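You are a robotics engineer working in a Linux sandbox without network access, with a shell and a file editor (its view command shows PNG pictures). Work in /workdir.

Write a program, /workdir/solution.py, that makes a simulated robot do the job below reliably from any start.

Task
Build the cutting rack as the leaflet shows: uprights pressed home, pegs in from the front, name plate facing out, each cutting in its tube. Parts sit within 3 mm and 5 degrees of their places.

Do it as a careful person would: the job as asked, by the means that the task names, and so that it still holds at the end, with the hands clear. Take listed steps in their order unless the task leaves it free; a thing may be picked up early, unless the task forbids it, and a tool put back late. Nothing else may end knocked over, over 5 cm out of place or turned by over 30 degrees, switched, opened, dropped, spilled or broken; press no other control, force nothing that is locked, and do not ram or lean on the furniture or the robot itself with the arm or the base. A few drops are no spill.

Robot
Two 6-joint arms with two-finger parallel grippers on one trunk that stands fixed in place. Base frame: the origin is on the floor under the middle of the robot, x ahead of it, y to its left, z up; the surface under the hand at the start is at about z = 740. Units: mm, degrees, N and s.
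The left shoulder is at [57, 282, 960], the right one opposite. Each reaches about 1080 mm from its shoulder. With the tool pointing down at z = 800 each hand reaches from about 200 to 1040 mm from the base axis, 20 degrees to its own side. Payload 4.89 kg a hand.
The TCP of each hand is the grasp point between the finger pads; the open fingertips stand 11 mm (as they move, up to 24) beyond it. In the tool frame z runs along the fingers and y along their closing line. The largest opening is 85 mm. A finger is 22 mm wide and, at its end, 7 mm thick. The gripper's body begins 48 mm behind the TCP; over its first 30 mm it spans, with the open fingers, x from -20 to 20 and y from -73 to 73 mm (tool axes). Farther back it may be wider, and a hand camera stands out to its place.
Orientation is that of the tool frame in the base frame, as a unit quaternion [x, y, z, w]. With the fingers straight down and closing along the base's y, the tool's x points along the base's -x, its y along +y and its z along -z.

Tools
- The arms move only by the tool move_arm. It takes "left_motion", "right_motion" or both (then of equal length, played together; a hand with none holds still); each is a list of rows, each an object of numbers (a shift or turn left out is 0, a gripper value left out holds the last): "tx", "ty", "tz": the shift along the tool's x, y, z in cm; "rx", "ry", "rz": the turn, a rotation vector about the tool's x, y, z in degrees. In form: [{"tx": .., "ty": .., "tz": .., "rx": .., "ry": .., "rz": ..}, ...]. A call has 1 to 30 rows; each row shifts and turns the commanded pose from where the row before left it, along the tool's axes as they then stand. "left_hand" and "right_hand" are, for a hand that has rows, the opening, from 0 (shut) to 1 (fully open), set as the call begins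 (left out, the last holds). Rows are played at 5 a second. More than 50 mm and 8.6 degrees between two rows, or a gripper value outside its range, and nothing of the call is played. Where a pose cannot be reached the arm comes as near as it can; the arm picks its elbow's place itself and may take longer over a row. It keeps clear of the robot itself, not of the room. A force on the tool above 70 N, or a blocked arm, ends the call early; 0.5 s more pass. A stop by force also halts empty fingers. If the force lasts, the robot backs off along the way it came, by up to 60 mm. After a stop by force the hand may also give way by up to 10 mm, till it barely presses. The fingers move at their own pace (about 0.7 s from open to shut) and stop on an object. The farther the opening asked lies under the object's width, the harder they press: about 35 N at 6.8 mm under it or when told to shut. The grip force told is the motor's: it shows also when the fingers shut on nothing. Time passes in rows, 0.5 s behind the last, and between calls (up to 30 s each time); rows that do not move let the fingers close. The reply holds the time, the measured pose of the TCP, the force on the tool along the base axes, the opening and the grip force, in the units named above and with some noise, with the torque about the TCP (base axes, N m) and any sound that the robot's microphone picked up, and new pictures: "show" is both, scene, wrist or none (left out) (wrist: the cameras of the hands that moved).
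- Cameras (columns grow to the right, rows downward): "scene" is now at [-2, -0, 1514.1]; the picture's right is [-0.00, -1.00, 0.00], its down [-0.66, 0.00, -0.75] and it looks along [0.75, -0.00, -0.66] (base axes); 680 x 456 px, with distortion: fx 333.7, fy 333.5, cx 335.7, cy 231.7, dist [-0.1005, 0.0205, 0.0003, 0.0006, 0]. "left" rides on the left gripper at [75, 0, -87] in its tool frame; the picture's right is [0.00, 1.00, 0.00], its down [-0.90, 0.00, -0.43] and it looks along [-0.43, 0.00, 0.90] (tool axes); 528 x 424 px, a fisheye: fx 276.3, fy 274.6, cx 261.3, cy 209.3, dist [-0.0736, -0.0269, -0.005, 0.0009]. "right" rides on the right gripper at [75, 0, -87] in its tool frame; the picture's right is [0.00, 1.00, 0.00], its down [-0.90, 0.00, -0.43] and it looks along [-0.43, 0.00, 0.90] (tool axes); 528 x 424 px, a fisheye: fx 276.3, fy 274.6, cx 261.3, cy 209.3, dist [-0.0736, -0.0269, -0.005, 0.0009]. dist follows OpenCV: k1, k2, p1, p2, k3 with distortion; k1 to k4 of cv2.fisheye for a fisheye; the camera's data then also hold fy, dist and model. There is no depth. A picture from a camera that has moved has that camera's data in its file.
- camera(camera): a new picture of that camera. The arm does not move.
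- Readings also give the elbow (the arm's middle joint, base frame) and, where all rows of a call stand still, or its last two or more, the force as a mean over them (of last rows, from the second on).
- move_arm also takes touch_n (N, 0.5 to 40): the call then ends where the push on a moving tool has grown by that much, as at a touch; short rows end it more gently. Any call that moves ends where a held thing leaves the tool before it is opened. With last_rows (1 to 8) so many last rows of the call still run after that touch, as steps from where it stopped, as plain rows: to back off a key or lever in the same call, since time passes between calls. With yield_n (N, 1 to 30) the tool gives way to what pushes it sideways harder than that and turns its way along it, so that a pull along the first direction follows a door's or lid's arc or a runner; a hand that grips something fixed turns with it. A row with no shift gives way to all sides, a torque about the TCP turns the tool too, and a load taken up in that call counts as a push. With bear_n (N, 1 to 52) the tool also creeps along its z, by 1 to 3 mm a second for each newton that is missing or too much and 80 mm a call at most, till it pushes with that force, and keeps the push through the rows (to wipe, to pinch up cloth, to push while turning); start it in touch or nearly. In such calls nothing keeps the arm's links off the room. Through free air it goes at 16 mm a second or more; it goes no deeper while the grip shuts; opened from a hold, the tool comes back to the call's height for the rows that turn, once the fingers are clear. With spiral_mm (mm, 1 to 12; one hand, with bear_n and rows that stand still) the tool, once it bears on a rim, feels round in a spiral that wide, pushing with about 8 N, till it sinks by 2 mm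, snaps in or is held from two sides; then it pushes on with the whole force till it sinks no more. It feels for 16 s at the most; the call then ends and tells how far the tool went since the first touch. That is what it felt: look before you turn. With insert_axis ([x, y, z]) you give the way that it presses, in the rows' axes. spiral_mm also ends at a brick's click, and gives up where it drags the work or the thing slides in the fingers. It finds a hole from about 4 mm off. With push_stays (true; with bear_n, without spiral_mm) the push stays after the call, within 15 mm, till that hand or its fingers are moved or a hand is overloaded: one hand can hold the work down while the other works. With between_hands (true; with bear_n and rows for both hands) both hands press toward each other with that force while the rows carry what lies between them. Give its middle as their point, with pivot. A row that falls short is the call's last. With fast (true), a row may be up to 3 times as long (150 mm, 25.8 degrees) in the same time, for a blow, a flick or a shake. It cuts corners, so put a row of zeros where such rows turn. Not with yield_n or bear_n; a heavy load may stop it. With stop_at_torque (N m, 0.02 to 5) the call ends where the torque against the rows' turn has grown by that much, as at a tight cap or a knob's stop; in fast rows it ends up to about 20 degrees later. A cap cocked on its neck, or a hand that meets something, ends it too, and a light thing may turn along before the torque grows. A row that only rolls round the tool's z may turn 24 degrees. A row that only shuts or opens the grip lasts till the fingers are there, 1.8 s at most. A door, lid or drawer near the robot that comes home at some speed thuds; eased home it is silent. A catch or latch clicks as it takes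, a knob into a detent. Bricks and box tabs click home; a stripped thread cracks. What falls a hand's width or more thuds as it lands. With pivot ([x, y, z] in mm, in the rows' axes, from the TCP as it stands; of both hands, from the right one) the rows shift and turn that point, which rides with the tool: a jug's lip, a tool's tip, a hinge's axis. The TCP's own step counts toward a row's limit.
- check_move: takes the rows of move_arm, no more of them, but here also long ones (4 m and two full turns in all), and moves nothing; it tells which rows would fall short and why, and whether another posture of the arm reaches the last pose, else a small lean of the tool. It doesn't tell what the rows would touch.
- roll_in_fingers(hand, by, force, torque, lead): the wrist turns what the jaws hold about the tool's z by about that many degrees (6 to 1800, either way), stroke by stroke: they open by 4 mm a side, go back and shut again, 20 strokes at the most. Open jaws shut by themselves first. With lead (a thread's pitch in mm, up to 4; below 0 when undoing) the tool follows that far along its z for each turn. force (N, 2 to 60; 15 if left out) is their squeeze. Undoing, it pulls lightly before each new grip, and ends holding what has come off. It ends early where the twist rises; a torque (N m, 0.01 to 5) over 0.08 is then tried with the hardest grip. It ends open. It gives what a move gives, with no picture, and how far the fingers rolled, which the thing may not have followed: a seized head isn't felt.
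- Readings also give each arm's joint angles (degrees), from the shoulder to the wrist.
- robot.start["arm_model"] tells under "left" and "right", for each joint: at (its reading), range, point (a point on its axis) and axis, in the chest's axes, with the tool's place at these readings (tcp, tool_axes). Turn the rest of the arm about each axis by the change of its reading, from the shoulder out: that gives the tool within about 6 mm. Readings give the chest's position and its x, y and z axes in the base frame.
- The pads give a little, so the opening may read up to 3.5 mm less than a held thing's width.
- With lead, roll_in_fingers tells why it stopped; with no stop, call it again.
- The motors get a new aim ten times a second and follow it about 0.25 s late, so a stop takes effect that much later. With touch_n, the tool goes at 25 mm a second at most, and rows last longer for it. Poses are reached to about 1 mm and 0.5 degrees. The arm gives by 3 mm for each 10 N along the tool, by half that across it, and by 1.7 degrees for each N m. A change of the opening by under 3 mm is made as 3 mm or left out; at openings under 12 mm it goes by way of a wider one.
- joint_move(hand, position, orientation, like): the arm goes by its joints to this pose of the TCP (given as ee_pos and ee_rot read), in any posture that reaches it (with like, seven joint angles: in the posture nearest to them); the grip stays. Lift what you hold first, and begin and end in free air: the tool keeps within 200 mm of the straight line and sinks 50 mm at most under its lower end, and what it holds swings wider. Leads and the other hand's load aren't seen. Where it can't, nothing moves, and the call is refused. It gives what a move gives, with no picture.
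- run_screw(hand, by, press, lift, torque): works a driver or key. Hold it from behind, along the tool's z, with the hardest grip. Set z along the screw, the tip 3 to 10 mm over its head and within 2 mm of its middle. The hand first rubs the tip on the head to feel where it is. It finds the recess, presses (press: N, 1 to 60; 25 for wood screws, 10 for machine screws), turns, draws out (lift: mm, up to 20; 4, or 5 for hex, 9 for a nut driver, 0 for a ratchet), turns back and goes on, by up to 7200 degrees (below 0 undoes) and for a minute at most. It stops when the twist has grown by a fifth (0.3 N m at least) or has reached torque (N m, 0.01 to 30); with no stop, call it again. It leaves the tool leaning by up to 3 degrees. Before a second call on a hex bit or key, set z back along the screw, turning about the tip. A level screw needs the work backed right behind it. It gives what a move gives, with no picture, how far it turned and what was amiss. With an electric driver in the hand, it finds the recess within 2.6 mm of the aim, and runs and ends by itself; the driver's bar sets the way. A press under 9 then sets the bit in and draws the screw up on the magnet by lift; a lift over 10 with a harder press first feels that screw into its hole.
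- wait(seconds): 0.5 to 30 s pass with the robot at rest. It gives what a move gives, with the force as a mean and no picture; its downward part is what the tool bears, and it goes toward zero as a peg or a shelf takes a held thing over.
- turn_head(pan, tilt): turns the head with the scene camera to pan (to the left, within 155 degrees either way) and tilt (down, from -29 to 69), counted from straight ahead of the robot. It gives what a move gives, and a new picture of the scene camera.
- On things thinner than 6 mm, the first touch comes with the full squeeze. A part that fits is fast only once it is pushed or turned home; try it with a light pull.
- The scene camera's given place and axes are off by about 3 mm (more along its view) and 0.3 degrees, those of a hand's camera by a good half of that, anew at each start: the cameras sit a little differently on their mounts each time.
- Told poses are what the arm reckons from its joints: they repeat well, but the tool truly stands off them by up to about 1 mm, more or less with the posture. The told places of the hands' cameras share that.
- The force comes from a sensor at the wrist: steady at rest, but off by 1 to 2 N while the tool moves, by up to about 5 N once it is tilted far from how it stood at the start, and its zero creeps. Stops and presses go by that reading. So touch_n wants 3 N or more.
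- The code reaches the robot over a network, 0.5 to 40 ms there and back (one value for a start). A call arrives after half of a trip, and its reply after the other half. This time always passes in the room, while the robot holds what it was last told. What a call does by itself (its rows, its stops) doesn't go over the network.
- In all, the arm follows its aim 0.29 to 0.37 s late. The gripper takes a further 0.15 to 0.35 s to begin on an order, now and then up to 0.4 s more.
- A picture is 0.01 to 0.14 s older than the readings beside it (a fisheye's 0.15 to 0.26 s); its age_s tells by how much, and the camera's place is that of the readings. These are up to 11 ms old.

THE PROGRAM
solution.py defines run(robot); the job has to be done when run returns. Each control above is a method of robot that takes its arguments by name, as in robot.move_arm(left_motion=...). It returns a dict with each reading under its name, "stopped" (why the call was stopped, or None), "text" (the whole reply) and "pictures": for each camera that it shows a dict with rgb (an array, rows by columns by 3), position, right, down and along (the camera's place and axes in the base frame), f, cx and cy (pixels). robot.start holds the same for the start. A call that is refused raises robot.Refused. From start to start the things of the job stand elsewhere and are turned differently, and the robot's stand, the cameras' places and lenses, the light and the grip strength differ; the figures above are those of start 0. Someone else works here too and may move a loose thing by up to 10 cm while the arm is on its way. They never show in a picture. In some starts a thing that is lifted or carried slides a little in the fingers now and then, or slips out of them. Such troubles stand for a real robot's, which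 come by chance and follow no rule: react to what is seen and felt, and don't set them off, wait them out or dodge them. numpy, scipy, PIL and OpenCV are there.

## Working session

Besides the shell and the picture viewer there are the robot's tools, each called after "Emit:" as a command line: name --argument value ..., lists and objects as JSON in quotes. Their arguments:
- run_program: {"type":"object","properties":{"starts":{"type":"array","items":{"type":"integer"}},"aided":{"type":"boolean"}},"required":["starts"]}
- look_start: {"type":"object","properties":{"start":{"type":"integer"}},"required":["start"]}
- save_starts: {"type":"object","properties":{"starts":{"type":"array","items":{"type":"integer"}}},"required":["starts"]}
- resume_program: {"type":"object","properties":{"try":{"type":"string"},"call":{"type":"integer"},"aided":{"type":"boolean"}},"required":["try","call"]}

Start 0 reads:
clock: 0.0
left_ee_pos: [595.9, 276.1, 1021.2]
left_ee_rot: [0.0, 1.0, 0.0, 0.0]
left_ft_force: [0.0, 0.0, 0.0]
left_torque: [0.0, 0.0, 0.0]
left_opening: 85.2
left_grip_force: 0.1
left_joint angles: [1.0, 8.7, 0.0, 98.7, 107.3, 90.0, 1.1]
left_elbow: [124.2, 412.0, 1380.1]
right_ee_pos: [678.5, -229.4, 1007.6]
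right_ee_rot: [0.0, 1.0, 0.001, 0.001]
right_ft_force: [0.0, 0.0, 0.0]
right_torque: [0.0, 0.0, 0.0]
right_opening: 85.2
right_grip_force: 0.1
right_joint angles: [5.2, 21.5, 0.0, 84.2, 105.7, 89.9, 5.1]
right_elbow: [214.1, -398.9, 1355.0]
chest position: [0.1, -0.0, 959.9]
chest axes: [[1.0, 0.0, 0.0], [0.0, 1.0, 0.0], [0.0, 0.0, 1.0]]
head pan, tilt: [0.0, 41.5]
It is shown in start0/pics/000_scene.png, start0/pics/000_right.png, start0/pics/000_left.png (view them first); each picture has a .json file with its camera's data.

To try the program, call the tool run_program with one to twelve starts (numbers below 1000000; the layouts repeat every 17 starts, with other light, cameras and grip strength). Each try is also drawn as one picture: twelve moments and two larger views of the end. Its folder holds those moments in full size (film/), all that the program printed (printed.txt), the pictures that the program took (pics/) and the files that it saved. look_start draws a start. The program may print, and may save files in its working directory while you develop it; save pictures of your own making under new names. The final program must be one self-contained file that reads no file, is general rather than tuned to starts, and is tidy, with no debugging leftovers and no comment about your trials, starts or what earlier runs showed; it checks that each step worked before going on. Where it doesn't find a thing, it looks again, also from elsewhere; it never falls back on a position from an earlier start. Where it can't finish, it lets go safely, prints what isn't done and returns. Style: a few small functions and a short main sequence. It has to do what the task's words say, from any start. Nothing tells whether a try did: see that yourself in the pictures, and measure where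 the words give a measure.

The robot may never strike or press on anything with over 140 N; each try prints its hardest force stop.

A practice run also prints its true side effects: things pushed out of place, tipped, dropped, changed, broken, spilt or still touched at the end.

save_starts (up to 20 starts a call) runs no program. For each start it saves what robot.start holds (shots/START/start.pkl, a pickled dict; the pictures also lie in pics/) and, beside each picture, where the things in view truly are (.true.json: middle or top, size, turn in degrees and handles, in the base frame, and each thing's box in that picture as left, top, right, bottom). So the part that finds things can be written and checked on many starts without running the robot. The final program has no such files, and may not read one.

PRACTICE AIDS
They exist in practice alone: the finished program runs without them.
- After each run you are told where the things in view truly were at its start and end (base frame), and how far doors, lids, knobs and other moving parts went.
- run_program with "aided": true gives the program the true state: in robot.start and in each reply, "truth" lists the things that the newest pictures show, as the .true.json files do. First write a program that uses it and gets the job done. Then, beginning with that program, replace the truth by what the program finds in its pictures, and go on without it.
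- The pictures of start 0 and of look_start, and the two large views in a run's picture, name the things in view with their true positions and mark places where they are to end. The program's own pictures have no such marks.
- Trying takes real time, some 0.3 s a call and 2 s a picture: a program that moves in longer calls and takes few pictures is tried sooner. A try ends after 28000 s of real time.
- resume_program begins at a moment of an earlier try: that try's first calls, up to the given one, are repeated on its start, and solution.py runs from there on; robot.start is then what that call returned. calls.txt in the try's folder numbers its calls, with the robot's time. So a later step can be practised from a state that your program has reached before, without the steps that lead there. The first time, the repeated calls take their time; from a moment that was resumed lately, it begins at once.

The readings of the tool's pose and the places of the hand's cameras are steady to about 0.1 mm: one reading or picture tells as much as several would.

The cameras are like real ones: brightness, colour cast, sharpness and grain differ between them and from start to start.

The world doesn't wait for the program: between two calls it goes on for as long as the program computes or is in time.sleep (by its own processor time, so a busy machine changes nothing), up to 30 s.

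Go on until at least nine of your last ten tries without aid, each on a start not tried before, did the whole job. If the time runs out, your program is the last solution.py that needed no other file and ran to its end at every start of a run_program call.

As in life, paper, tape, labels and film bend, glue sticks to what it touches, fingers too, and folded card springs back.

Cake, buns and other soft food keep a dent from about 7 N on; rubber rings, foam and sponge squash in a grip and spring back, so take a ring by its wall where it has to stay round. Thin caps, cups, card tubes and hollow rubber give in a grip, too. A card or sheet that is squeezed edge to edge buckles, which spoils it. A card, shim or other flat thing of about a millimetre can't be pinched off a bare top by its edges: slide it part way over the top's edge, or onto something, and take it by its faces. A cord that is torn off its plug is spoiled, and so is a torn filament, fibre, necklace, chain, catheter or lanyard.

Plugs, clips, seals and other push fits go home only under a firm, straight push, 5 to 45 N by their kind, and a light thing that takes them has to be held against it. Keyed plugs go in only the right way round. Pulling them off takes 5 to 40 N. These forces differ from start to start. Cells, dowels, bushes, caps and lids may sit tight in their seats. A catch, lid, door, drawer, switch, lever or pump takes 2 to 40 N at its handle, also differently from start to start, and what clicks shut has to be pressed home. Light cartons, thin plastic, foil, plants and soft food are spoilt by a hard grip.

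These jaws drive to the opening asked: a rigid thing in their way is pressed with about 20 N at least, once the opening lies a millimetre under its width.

```bash
cd /workdir; ls -laR . | head -50; cat start0/pics/*.json; nproc; free -g; python3 -c "import sys,cv2,scipy,numpy;print(sys.version,cv2.__version__,scipy.__version__,numpy.__version__)"
```

```text
.:
total 16
drwxr-xr-x  4 agent agent 4096 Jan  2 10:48 .
drwxr-xr-x 22 root  root  4096 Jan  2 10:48 ..
drwxr-xr-x  2 agent agent 4096 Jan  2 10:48 pics
drwxr-xr-x  3 agent agent 4096 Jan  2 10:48 start0

./pics:
total 8
drwxr-xr-x 2 agent agent 4096 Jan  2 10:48 .
drwxr-xr-x 4 agent agent 4096 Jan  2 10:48 ..

./start0:
total 12
drwxr-xr-x 3 agent agent 4096 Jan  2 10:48 .
drwxr-xr-x 4 agent agent 4096 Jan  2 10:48 ..
drwxr-xr-x 2 agent agent 4096 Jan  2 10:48 pics

./start0/pics:
total 1060
drwxr-xr-x 2 agent agent   4096 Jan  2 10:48 .
drwxr-xr-x 3 agent agent   4096 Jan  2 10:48 ..
-rw-r--r-- 1 agent agent    270 Jan  1  1970 000_left.json
-rw-r--r-- 1 agent agent 287475 Jan  1  1970 000_left.png
-rw-r--r-- 1 agent agent    271 Jan  1  1970 000_right.json
-rw-r--r-- 1 agent agent 361754 Jan  1  1970 000_right.png
-rw-r--r-- 1 agent agent    270 Jan  1  1970 000_scene.json
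-rw-r--r-- 1 agent agent 406418 Jan  1  1970 000_scene.png
{"position": [521.1, 276.1, 1108.0], "right": [-0.0005, 1.0, 0.0001], "down": [0.9025, 0.0004, 0.4306], "along": [0.4306, 0.0004, -0.9025], "f": 276.3, "cx": 261.3, "cy": 209.3, "fy": 274.6, "dist": [-0.0736, -0.0269, -0.005, 0.0009], "model": "fisheye", "age_s": 0.235}{"position": [604.5, -229.5, 1094.7], "right": [-0.0002, 1.0, 0.0017], "down": [0.9021, -0.0005, 0.4317], "along": [0.4317, 0.0016, -0.9021], "f": 276.3, "cx": 261.3, "cy": 209.3, "fy": 274.6, "dist": [-0.0736, -0.0269, -0.005, 0.0009], "model": "fisheye", "age_s": 0.17}{"position": [-2.0, -0.0, 1514.1], "right": [-0.0004, -1.0, 0.0], "down": [-0.6622, 0.0002, -0.7493], "along": [0.7493, -0.0003, -0.6622], "f": 333.7, "cx": 335.7, "cy": 231.7, "fy": 333.5, "dist": [-0.1005, 0.0205, 0.0003, 0.0006, 0], "model": "radial", "age_s": 0.033}2
               total        used        free      shared  buff/cache   available
Mem:               3           0           3           0           0           3
Swap:              0           0           0
3.13.15 (main, Aug  5 2026, 12:25:43) [GCC 15.3.0] 4.12.0 1.16.1 2.3.5
```

View /workdir/start0/pics/000_scene.png

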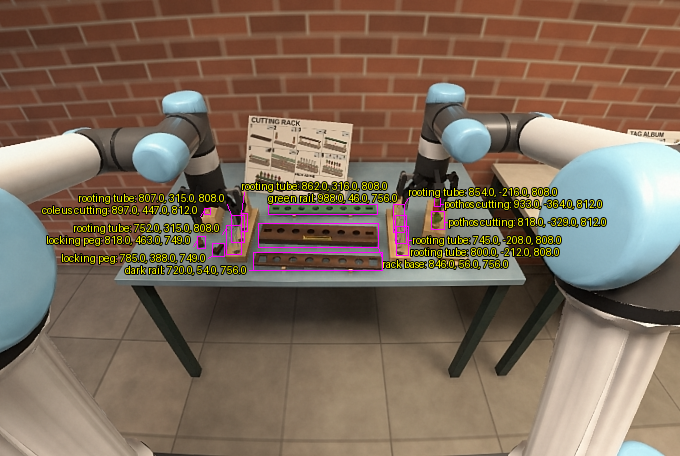

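View /workdir/start0/pics/000_right.png

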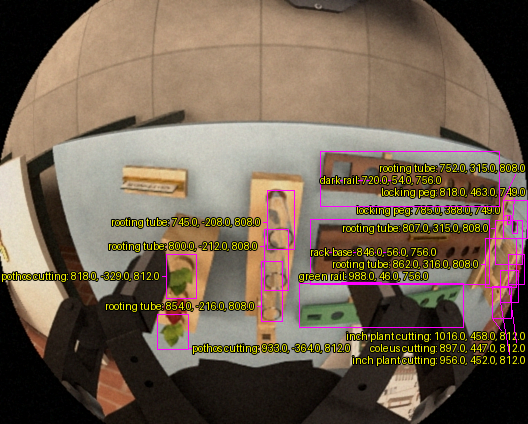

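View /workdir/start0/pics/000_left.png

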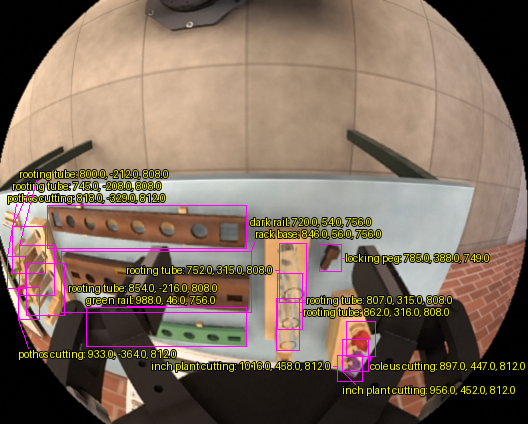

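Emit:
save_starts --starts '[0,1,2,3,4,5,6,7,8,9,10,11,12,13,14,15,16]'

```text
shots/0: start.pkl, pics/000_scene.true.json, pics/000_right.true.json, pics/000_left.true.json
shots/1: start.pkl, pics/000_scene.true.json, pics/000_right.true.json, pics/000_left.true.json
shots/2: start.pkl, pics/000_scene.true.json, pics/000_right.true.json, pics/000_left.true.json
shots/3: start.pkl, pics/000_scene.true.json, pics/000_right.true.json, pics/000_left.true.json
shots/4: start.pkl, pics/000_scene.true.json, pics/000_right.true.json, pics/000_left.true.json
shots/5: start.pkl, pics/000_scene.true.json, pics/000_right.true.json, pics/000_left.true.json
shots/6: start.pkl, pics/000_scene.true.json, pics/000_right.true.json, pics/000_left.true.json
shots/7: start.pkl, pics/000_scene.true.json, pics/000_right.true.json, pics/000_left.true.json
shots/8: start.pkl, pics/000_scene.true.json, pics/000_right.true.json, pics/000_left.true.json
shots/9: start.pkl, pics/000_scene.true.json, pics/000_right.true.json, pics/000_left.true.json
shots/10: start.pkl, pics/000_scene.true.json, pics/000_right.true.json, pics/000_left.true.json
shots/11: start.pkl, pics/000_scene.true.json, pics/000_right.true.json, pics/000_left.true.json
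shots/12: start.pkl, pics/000_scene.true.json, pics/000_right.true.json, pics/000_left.true.json
shots/13: start.pkl, pics/000_scene.true.json, pics/000_right.true.json, pics/000_left.true.json
shots/14: start.pkl, pics/000_scene.true.json, pics/000_right.true.json, pics/000_left.true.json
shots/15: start.pkl, pics/000_scene.true.json, pics/000_right.true.json, pics/000_left.true.json
shots/16: start.pkl, pics/000_scene.true.json, pics/000_right.true.json, pics/000_left.true.json
```

Emit:
look_start --start 1

```text
clock: 0.0
left_ee_pos: [699.5, 343.4, 1013.9]
left_ee_rot: [0.0, 1.0, 0.0, -0.001]
left_ft_force: [0.0, 0.0, 0.0]
left_torque: [0.0, 0.0, 0.0]
left_opening: 85.1
left_grip_force: 0.1
left_joint angles: [-5.2, 20.9, 0.0, 84.1, 104.9, 90.0, -5.1]
left_elbow: [211.9, 427.0, 1356.8]
right_ee_pos: [635.2, -247.9, 1081.4]
right_ee_rot: [0.0, 1.0, 0.0, 0.0]
right_ft_force: [0.0, 0.0, 0.0]
right_torque: [0.0, 0.0, 0.0]
right_opening: 85.1
right_grip_force: 0.0
right_joint angles: [3.8, 13.1, 0.0, 84.3, 97.4, 90.0, 3.8]
right_elbow: [155.8, -406.8, 1374.0]
chest position: [0.1, 0.2, 959.9]
chest axes: [[1.0, 0.0, 0.0], [0.0, 1.0, 0.0], [0.0, 0.0, 1.0]]
head pan, tilt: [2.6, 42.0]
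pictures: runs/002_start1/pics/000_scene.png, runs/002_start1/pics/000_right.png, runs/002_start1/pics/000_left.png
```

```bash
cd /workdir; ls -R shots/0 runs; cat shots/0/pics/000_scene.true.json; echo; python3 -c "
import pickle
d=pickle.load(open('shots/0/start.pkl','rb'))
for k,v in d.items():
    if k=='pictures':
        for c,p in v.items(): print(c,{a:(b if a!='rgb' else b.shape) for a,b in p.items()})
    else: print(k,':',v)
"
```

```text
runs:
002_start1

runs/002_start1:
pics

runs/002_start1/pics:
000_left.json
000_left.png
000_right.json
000_right.png
000_scene.json
000_scene.png

shots/0:
pics
start.pkl

shots/0/pics:
000_left.json
000_left.png
000_left.true.json
000_right.json
000_right.png
000_right.true.json
000_scene.json
000_scene.png
000_scene.true.json
{"time_s": 0.0, "things": [{"name": "rack base", "centre": [846.0, 56.0, 756.0], "size": [400.0, 80.0, 32.0], "yaw": -93.0, "tilt": 0, "foot_top_z": [740.0, 772.0], "box": [258, 223, 378, 247]}, {"name": "locking peg", "centre": [785.0, 388.0, 749.0], "size": [20.0, 48.0, 18.0], "yaw": -108.0, "tilt": 0, "foot_top_z": [740.0, 758.0], "box": [212, 243, 224, 256]}, {"name": "locking peg", "centre": [818.0, 463.0, 749.0], "size": [20.0, 48.0, 18.0], "yaw": -63.0, "tilt": 0, "foot_top_z": [740.0, 758.0], "box": [197, 236, 205, 248]}, {"name": "dark rail", "centre": [720.0, 54.0, 756.0], "size": [400.0, 52.0, 8.0], "yaw": -93.0, "tilt": 0, "foot_top_z": [752.0, 760.0], "box": [253, 252, 382, 270]}, {"name": "green rail", "centre": [988.0, 46.0, 756.0], "size": [400.0, 52.0, 8.0], "yaw": -90.0, "tilt": 0, "foot_top_z": [752.0, 760.0], "box": [268, 204, 377, 214]}, {"name": "rooting tube", "centre": [752.0, 315.0, 808.0], "size": [25.0, 25.0, 120.0], "yaw": -90.0, "tilt": 0, "foot_top_z": [748.0, 868.0],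 "box": [226, 225, 241, 254]}, {"name": "pothos cutting", "centre": [818.0, -329.0, 812.0], "size": [37.0, 28.0, 127.0], "yaw": -107.0, "tilt": 0, "foot_top_z": [749.0, 876.0], "box": [431, 211, 444, 229]}, {"name": "rooting tube", "centre": [807.0, 315.0, 808.0], "size": [25.0, 25.0, 120.0], "yaw": -90.0, "tilt": 0, "foot_top_z": [748.0, 868.0], "box": [231, 215, 244, 242]}, {"name": "inch plant cutting", "centre": [1016.0, 458.0, 812.0], "size": [37.0, 28.0, 127.0], "yaw": -85.0, "tilt": 0, "foot_top_z": [749.0, 876.0]}, {"name": "rooting tube", "centre": [862.0, 316.0, 808.0], "size": [25.0, 25.0, 120.0], "yaw": -90.0, "tilt": 0, "foot_top_z": [748.0, 868.0], "box": [241, 213, 247, 231]}, {"name": "coleus cutting", "centre": [897.0, 447.0, 812.0], "size": [37.0, 28.0, 127.0], "yaw": -85.0, "tilt": 0, "foot_top_z": [749.0, 876.0], "box": [204, 208, 210, 214]}, {"name": "rooting tube", "centre": [745.0, -208.0, 808.0], "size": [25.0, 25.0, 120.0], "yaw": -94.0, "tilt": 0, "foot_top_z": [748.0, 868.0], "box": [396, 226, 408, 255]}, {"name": "pothos cutting", "centre": [933.0, -364.0, 812.0], "size": [37.0, 28.0, 127.0], "yaw": -107.0, "tilt": 0, "foot_top_z": [749.0, 876.0], "box": [434, 198, 440, 206]}, {"name": "rooting tube", "centre": [800.0, -212.0, 808.0], "size": [25.0, 25.0, 120.0], "yaw": -94.0, "tilt": 0, "foot_top_z": [748.0, 868.0], "box": [395, 215, 406, 243]}, {"name": "inch plant cutting", "centre": [956.0, 452.0, 812.0], "size": [37.0, 28.0, 127.0], "yaw": -85.0, "tilt": 0, "foot_top_z": [749.0, 876.0]}, {"name": "rooting tube", "centre": [854.0, -216.0, 808.0], "size": [25.0, 25.0, 120.0], "yaw": -94.0, "tilt": 0, "foot_top_z": [748.0, 868.0], "box": [393, 204, 404, 232]}]}
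stopped : None
text : clock: 0.0
left_ee_pos: [595.9, 276.1, 1021.2]
left_ee_rot: [0.0, 1.0, 0.0, 0.0]
left_ft_force: [0.0, 0.0, 0.0]
left_torque: [0.0, 0.0, 0.0]
left_opening: 85.2
left_grip_force: 0.1
left_joint angles: [1.0, 8.7, 0.0, 98.7, 107.3, 90.0, 1.1]
left_elbow: [124.2, 412.0, 1380.1]
right_ee_pos: [678.5, -229.4, 1007.6]
right_ee_rot: [0.0, 1.0, 0.001, 0.001]
right_ft_force: [0.0, 0.0, 0.0]
right_torque: [0.0, 0.0, 0.0]
right_opening: 85.2
right_grip_force: 0.1
right_joint angles: [5.2, 21.5, 0.0, 84.2, 105.7, 89.9, 5.1]
right_elbow: [214.1, -398.9, 1355.0]
chest position: [0.1, -0.0, 959.9]
chest axes: [[1.0, 0.0, 0.0], [0.0, 1.0, 0.0], [0.0, 0.0, 1.0]]
head pan, tilt: [0.0, 41.5]
clock : 0.0
left_ee_pos : [595.9, 276.1, 1021.2]
left_ee_rot : [0.0, 1.0, 0.0, 0.0]
left_ft_force : [0.0, 0.0, 0.0]
left_torque : [0.0, 0.0, 0.0]
left_opening : 85.2
left_grip_force : 0.1
left_joint angles : [1.0, 8.7, 0.0, 98.7, 107.3, 90.0, 1.1]
left_elbow : [124.2, 412.0, 1380.1]
right_ee_pos : [678.5, -229.4, 1007.6]
right_ee_rot : [0.0, 1.0, 0.001, 0.001]
right_ft_force : [0.0, 0.0, 0.0]
right_torque : [0.0, 0.0, 0.0]
right_opening : 85.2
right_grip_force : 0.1
right_joint angles : [5.2, 21.5, 0.0, 84.2, 105.7, 89.9, 5.1]
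right_elbow : [214.1, -398.9, 1355.0]
chest position : [0.1, -0.0, 959.9]
chest axes : [[1.0, 0.0, 0.0], [0.0, 1.0, 0.0], [0.0, 0.0, 1.0]]
head pan, tilt : [0.0, 41.5]
scene {'position': array([  -2. ,   -0. , 1514.1]), 'right': array([-4.e-04, -1.e+00,  0.e+00]), 'down': array([-6.622e-01,  2.000e-04, -7.493e-01]), 'along': array([ 7.493e-01, -3.000e-04, -6.622e-01]), 'f': 333.7, 'cx': 335.7, 'cy': 231.7, 'fy': 333.5, 'dist': array([-0.1005,  0.0205,  0.0003,  0.0006,  0.    ]), 'model': 'radial', 'age_s': 0.033, 'rgb': (456, 680, 3)}
right {'position': array([ 604.5, -229.5, 1094.7]), 'right': array([-2.0e-04,  1.0e+00,  1.7e-03]), 'down': array([ 9.021e-01, -5.000e-04,  4.317e-01]), 'along': array([ 0.4317,  0.0016, -0.9021]), 'f': 276.3, 'cx': 261.3, 'cy': 209.3, 'fy': 274.6, 'dist': array([-0.0736, -0.0269, -0.005 ,  0.0009]), 'model': 'fisheye', 'age_s': 0.17, 'rgb': (424, 528, 3)}
left {'position': array([ 521.1,  276.1, 1108. ]), 'right': array([-5.e-04,  1.e+00,  1.e-04]), 'down': array([9.025e-01, 4.000e-04, 4.306e-01]), 'along': array([ 4.306e-01,  4.000e-04, -9.025e-01]), 'f': 276.3, 'cx': 261.3, 'cy': 209.3, 'fy': 274.6, 'dist': array([-0.0736, -0.0269, -0.005 ,  0.0009]), 'model': 'fisheye', 'age_s': 0.235, 'rgb': (424, 528, 3)}
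arm_model : {'left': {'at': [1.04, 8.68, 0.0, 98.67, 107.35, 89.97, 1.08], 'range': [[-170.0, 170.0], [-95.0, 112.0], [0.0, 0.0], [2.0, 164.0], [-66.0, 273.0], [-170.0, 170.0], [-175.0, 175.0]], 'point': [[60.0, 420.0, 0.0], [57.5, 282.0, 0.0], [57.5, 282.0, 0.0], [124.0, 411.8, 420.1], [498.1, 405.1, 303.2], [495.8, 278.1, 303.2], [595.8, 276.2, 203.2]], 'axis': [[0.0, 0.0, -1.0], [0.0181, 0.9998, 0.0], [0.0, 0.0, 0.0], [0.0181, 0.9998, 0.0], [-0.0181, -0.9998, 0.0], [0.9998, -0.0181, -0.0001], [0.0001, 0.0006, 1.0]], 'slides': [False, False, False, False, False, False, False], 'tcp': [595.8, 276.1, 61.2], 'tool_axes': [[-1.0, -0.0007, 0.0001], [-0.0007, 1.0, -0.0006], [-0.0001, -0.0006, -1.0]]}, 'right': {'at': [5.17, 21.48, 0.0, 84.19, 105.74, 89.95, 5.14], 'range': [[-170.0, 170.0], [-95.0, 112.0], [0.0, 0.0], [2.0, 164.0], [-66.0, 273.0], [-170.0, 170.0], [-175.0, 175.0]], 'point': [[60.0, -420.0, 0.0], [47.6, -282.6, 0.0], [47.6, -282.6, 0.0], [214.3, -399.0, 395.5], [590.2, -365.0, 289.6], [578.8, -238.5, 289.6], [678.5, -229.4, 189.7]], 'axis': [[0.0, 0.0, 1.0], [-0.0901, 0.9959, 0.0], [0.0, 0.0, 0.0], [-0.0901, 0.9959, 0.0], [0.0901, -0.9959, 0.0], [-0.9959, -0.0901, -0.0013], [0.0012, 0.0011, -1.0]], 'slides': [False, False, False, False, False, False, False], 'tcp': [678.7, -229.2, 47.7], 'tool_axes': [[-1.0, -0.0005, -0.0012], [-0.0005, 1.0, 0.0011], [0.0012, 0.0011, -1.0]]}}
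```

View /workdir/runs/002_start1/pics/000_scene.png

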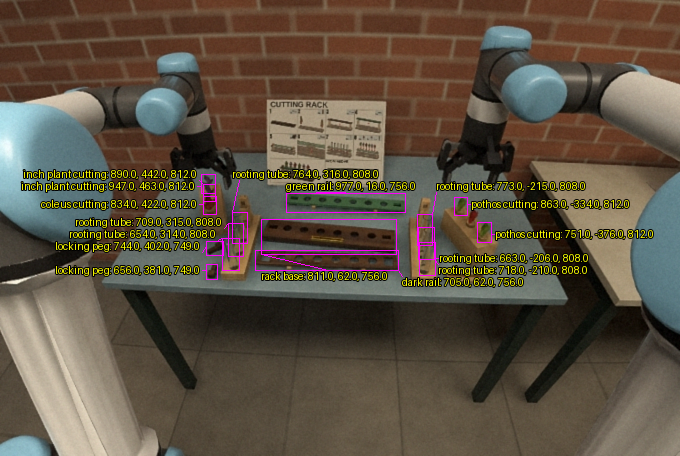

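```bash
cd /workdir; mkdir -p tmp; python3 -c "
import cv2,numpy as np
ims=[]
for s in range(17):
    im=cv2.imread(f'shots/{s}/pics/000_scene.png')
    c=im[80:320,140:540]
    c=cv2.resize(c,None,fx=1.6,fy=1.6,interpolation=cv2.INTER_CUBIC)
    cv2.putText(c,str(s),(5,25),0,0.8,(0,255,255),2)
    ims.append(c)
ims.append(np.zeros_like(ims[0]))
cv2.imwrite('tmp/m1.png',np.vstack([np.hstack(ims[i:i+3]) for i in (0,3,6)]))
cv2.imwrite('tmp/m2.png',np.vstack([np.hstack(ims[i:i+3]) for i in (9,12,15)]))
"
python3 - <<'E'
import json
for s in range(17):
    seen={}
    for c in ('scene','left','right'):
        for t in json.load(open(f'/workdir/shots/{s}/pics/000_{c}.true.json'))['things']:
            seen[(t['name'],tuple(t['centre']))]=t
    print('start',s)
    names=sorted(set(k[0] for k in seen))
    for n in names:
        print('   ',n,[ (tuple(int(x) for x in t['centre']),int(t['yaw'])) for k,t in seen.items() if k[0]==n], set(tuple(t['size']) for k,t in seen.items() if k[0]==n) if s<3 else '')
E
```

```text
start 0
    coleus cutting [((897, 447, 812), -85)] {(37.0, 28.0, 127.0)}
    dark rail [((720, 54, 756), -93)] {(400.0, 52.0, 8.0)}
    green rail [((988, 46, 756), -90)] {(400.0, 52.0, 8.0)}
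    inch plant cutting [((1016, 458, 812), -85), ((956, 452, 812), -85)] {(37.0, 28.0, 127.0)}
    locking peg [((785, 388, 749), -108), ((818, 463, 749), -63)] {(20.0, 48.0, 18.0)}
    pothos cutting [((818, -329, 812), -107), ((933, -364, 812), -107)] {(37.0, 28.0, 127.0)}
    rack base [((846, 56, 756), -93)] {(400.0, 80.0, 32.0)}
    rooting tube [((752, 315, 808), -90), ((807, 315, 808), -90), ((862, 316, 808), -90), ((745, -208, 808), -94), ((800, -212, 808), -94), ((854, -216, 808), -94)] {(25.0, 25.0, 120.0)}
start 1
    coleus cutting [((834, 422, 812), -70)] {(37.0, 28.0, 127.0)}
    dark rail [((705, 62, 756), -90)] {(400.0, 52.0, 8.0)}
    green rail [((977, 16, 756), -94)] {(400.0, 52.0, 8.0)}
    inch plant cutting [((947, 463, 812), -70), ((890, 442, 812), -70)] {(37.0, 28.0, 127.0)}
    locking peg [((744, 402, 749), 42), ((656, 381, 749), -87)] {(20.0, 48.0, 18.0)}
    pothos cutting [((751, -376, 812), -70), ((863, -334, 812), -70)] {(37.0, 28.0, 127.0)}
    rack base [((811, 62, 756), -95)] {(400.0, 80.0, 32.0)}
    rooting tube [((654, 314, 808), -89), ((709, 315, 808), -89), ((764, 316, 808), -89), ((663, -206, 808), -94), ((718, -210, 808), -94), ((773, -215, 808), -94)] {(25.0, 25.0, 120.0)}
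start 2
    coleus cutting [((859, 362, 812), -92)] {(37.0, 28.0, 127.0)}
    dark rail [((728, 11, 756), -95)] {(400.0, 52.0, 8.0)}
    green rail [((992, -19, 756), -89)] {(400.0, 52.0, 8.0)}
    inch plant cutting [((979, 358, 812), -92), ((919, 360, 812), -92)] {(37.0, 28.0, 127.0)}
    locking peg [((698, 351, 749), -116), ((806, 465, 749), -60)] {(20.0, 48.0, 18.0)}
    pothos cutting [((809, -419, 812), -83), ((928, -404, 812), -83)] {(37.0, 28.0, 127.0)}
    rack base [((852, 7, 756), -83)] {(400.0, 80.0, 32.0)}
    rooting tube [((708, 263, 808), -90), ((763, 264, 808), -90), ((818, 264, 808), -90), ((716, -268, 808), -92), ((771, -270, 808), -92), ((826, -272, 808), -92)] {(25.0, 25.0, 120.0)}
start 3
    coleus cutting [((735, 426, 812), -118)] 
    dark rail [((659, 10, 756), -89)] 
    green rail [((929, -6, 756), -96)] 
    inch plant cutting [((841, 370, 812), -118), ((788, 398, 812), -118)] 
    locking peg [((605, 325, 749), 62), ((602, 419, 749), -72)] 
    pothos cutting [((820, -364, 812), -111), ((933, -406, 812), -111)] 
    rack base [((770, 10, 756), -93)] 
    rooting tube [((681, 267, 808), -91), ((736, 267, 808), -91), ((791, 266, 808), -91), ((616, -263, 808), -86), ((671, -259, 808), -86), ((726, -256, 808), -86)] 
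start 4
    coleus cutting [((719, 493, 812), -70)] 
    dark rail [((655, 90, 756), -91)] 
    green rail [((882, 108, 756), -90)] 
    inch plant cutting [((832, 533, 812), -70), ((775, 513, 812), -70)] 
    locking peg [((617, 441, 749), -91), ((606, 504, 749), -37)] 
    pothos cutting [((715, -334, 812), -58), ((816, -270, 812), -58)] 
    rack base [((779, 85, 756), -90)] 
    rooting tube [((629, 357, 808), -88), ((684, 359, 808), -88), ((739, 361, 808), -88), ((620, -164, 808), -91), ((675, -165, 808), -91), ((730, -166, 808), -91)] 
start 5
    coleus cutting [((701, 541, 812), -102)] 
    dark rail [((672, 149, 756), -91)] 
    green rail [((880, 150, 756), -90)] 
    inch plant cutting [((818, 515, 812), -102), ((760, 528, 812), -102)] 
    locking peg [((621, 490, 749), -91), ((597, 560, 749), -66)] 
    pothos cutting [((789, -209, 812), -90), ((909, -210, 812), -90)] 
    rack base [((771, 163, 756), -92)] 
    rooting tube [((615, 415, 808), -89), ((670, 416, 808), -89), ((725, 418, 808), -89), ((617, -118, 808), -86), ((672, -114, 808), -86), ((727, -110, 808), -86)] 
start 6
    coleus cutting [((872, 520, 812), -111)] 
    dark rail [((739, 102, 756), -100)] 
    green rail [((991, 91, 756), -89)] 
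    inch plant cutting [((984, 476, 812), -111), ((928, 498, 812), -111)] 
    locking peg [((697, 421, 749), -114), ((745, 538, 749), -99)] 
    pothos cutting [((794, -255, 812), -102), ((911, -281, 812), -102)] 
    rack base [((875, 95, 756), -91)] 
    rooting tube [((798, 380, 808), -93), ((853, 377, 808), -93), ((908, 375, 808), -93), ((730, -165, 808), -90), ((785, -165, 808), -90), ((840, -165, 808), -90)] 
start 7
    coleus cutting [((800, 568, 812), -114)] 
    dark rail [((679, 143, 756), -90)] 
    green rail [((918, 141, 756), -100)] 
    inch plant cutting [((909, 518, 812), -114), ((854, 543, 812), -114)] 
    locking peg [((692, 514, 749), -95), ((673, 587, 749), 75)] 
    pothos cutting [((736, -248, 812), -89), ((856, -245, 812), -89)] 
    rack base [((788, 146, 756), -92)] 
    rooting tube [((688, 418, 808), -88), ((743, 419, 808), -88), ((798, 421, 808), -88), ((674, -120, 808), -90), ((729, -119, 808), -90), ((784, -119, 808), -90)] 
start 8
    coleus cutting [((843, 363, 812), -55)] 
    dark rail [((715, 2, 756), -87)] 
    green rail [((972, -9, 756), -85)] 
    inch plant cutting [((941, 431, 812), -55), ((892, 397, 812), -55)] 
    locking peg [((698, 347, 749), -110), ((732, 450, 749), -112)] 
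    pothos cutting [((879, -355, 812), -101), ((997, -378, 812), -101)] 
    rack base [((866, -14, 756), -92)] 
    rooting tube [((760, 267, 808), -93), ((815, 264, 808), -93), ((870, 261, 808), -93), ((730, -265, 808), -90), ((785, -265, 808), -90), ((840, -265, 808), -90)] 
start 9
    coleus cutting [((765, 474, 812), -99)] 
    dark rail [((685, 50, 756), -90)] 
    green rail [((954, 10, 756), -96)] 
    inch plant cutting [((884, 455, 812), -99), ((825, 465, 812), -99)] 
    locking peg [((710, 388, 749), -85), ((679, 439, 749), -95)] 
    pothos cutting [((854, -323, 812), -90), ((974, -324, 812), -90)] 
    rack base [((796, 43, 756), -95)] 
    rooting tube [((666, 305, 808), -86), ((721, 308, 808), -86), ((775, 312, 808), -86), ((642, -215, 808), -88), ((697, -213, 808), -88), ((752, -211, 808), -88)] 
start 10
    coleus cutting [((913, 360, 812), -79)] 
    dark rail [((720, 6, 756), -92)] 
    green rail [((979, 16, 756), -89)] 
    inch plant cutting [((1031, 382, 812), -79), ((972, 371, 812), -79)] 
    locking peg [((810, 408, 749), -101), ((707, 337, 749), -55)] 
    pothos cutting [((822, -411, 812), -77), ((939, -384, 812), -77)] 
    rack base [((854, 4, 756), -98)] 
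    rooting tube [((730, 265, 808), -90), ((785, 265, 808), -90), ((840, 265, 808), -90), ((777, -255, 808), -96), ((832, -260, 808), -96), ((886, -266, 808), -96)] 
start 11
    coleus cutting [((817, 353, 812), -98)] 
    dark rail [((741, -50, 756), -90)] 
    green rail [((1012, -62, 756), -92)] 
    inch plant cutting [((936, 336, 812), -98), ((877, 344, 812), -98)] 
    locking peg [((709, 277, 749), -89), ((738, 367, 749), 2)] 
    pothos cutting [((832, -463, 812), -81), ((951, -445, 812), -81)] 
    rack base [((845, -63, 756), -90)] 
    rooting tube [((737, 206, 808), -88), ((792, 208, 808), -88), ((847, 209, 808), -88), ((731, -316, 808), -90), ((786, -316, 808), -90), ((841, -316, 808), -90)] 
start 12
    coleus cutting [((768, 467, 812), -99)] 
    dark rail [((682, 37, 756), -94)] 
    green rail [((958, 39, 756), -92)] 
    inch plant cutting [((886, 448, 812), -99), ((827, 457, 812), -99)] 
    locking peg [((649, 336, 749), -82), ((661, 475, 749), -73)] 
    pothos cutting [((835, -336, 812), -108), ((949, -373, 812), -108)] 
    rack base [((817, 39, 756), -90)] 
    rooting tube [((728, 331, 808), -98), ((782, 324, 808), -98), ((837, 316, 808), -98), ((684, -216, 808), -91), ((739, -217, 808), -91), ((794, -218, 808), -91)] 
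start 13
    coleus cutting [((865, 369, 812), -66)] 
    dark rail [((734, 11, 756), -88)] 
    green rail [((978, -16, 756), -88)] 
    inch plant cutting [((975, 417, 812), -66), ((920, 393, 812), -66)] 
    locking peg [((725, 343, 749), -103), ((739, 433, 749), -83)] 
    pothos cutting [((880, -361, 812), -105), ((996, -392, 812), -105)] 
    rack base [((835, 8, 756), -93)] 
    rooting tube [((730, 265, 808), -90), ((785, 265, 808), -90), ((840, 265, 808), -90), ((728, -271, 808), -89), ((783, -270, 808), -89), ((837, -268, 808), -89)] 
start 14
    coleus cutting [((702, 497, 812), -87)] 
    dark rail [((630, 105, 756), -89)] 
    green rail [((860, 99, 756), -81)] 
    inch plant cutting [((822, 504, 812), -87), ((762, 500, 812), -87)] 
    locking peg [((617, 412, 749), -124), ((608, 474, 749), -104)] 
    pothos cutting [((762, -308, 812), -92), ((882, -313, 812), -92)] 
    rack base [((732, 107, 756), -92)] 
    rooting tube [((693, 367, 808), -88), ((748, 369, 808), -88), ((803, 370, 808), -88), ((753, -167, 808), -98), ((808, -174, 808), -98), ((863, -181, 808), -98)] 
start 15
    coleus cutting [((702, 469, 812), -84)] 
    dark rail [((606, 88, 756), -90)] 
    green rail [((904, 64, 756), -96)] 
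    inch plant cutting [((822, 481, 812), -84), ((762, 475, 812), -84)] 
    locking peg [((619, 450, 749), -91), ((650, 556, 749), -65)] 
    pothos cutting [((797, -323, 812), -62), ((903, -267, 812), -62)] 
    rack base [((779, 87, 756), -87)] 
    rooting tube [((649, 378, 808), -94), ((703, 374, 808), -94), ((758, 371, 808), -94), ((615, -168, 808), -90), ((670, -168, 808), -90), ((725, -168, 808), -90)] 
start 16
    coleus cutting [((770, 327, 812), -85)] 
    dark rail [((615, -51, 756), -94)] 
    green rail [((866, -43, 756), -90)] 
    inch plant cutting [((889, 338, 812), -85), ((829, 333, 812), -85)] 
    locking peg [((647, 299, 749), 35), ((610, 365, 749), -95)] 
    pothos cutting [((694, -459, 812), -76), ((810, -429, 812), -76)] 
    rack base [((757, -42, 756), -94)] 
    rooting tube [((630, 215, 808), -90), ((685, 215, 808), -90), ((740, 215, 808), -90), ((640, -314, 808), -88), ((695, -313, 808), -88), ((750, -311, 808), -88)] 
```

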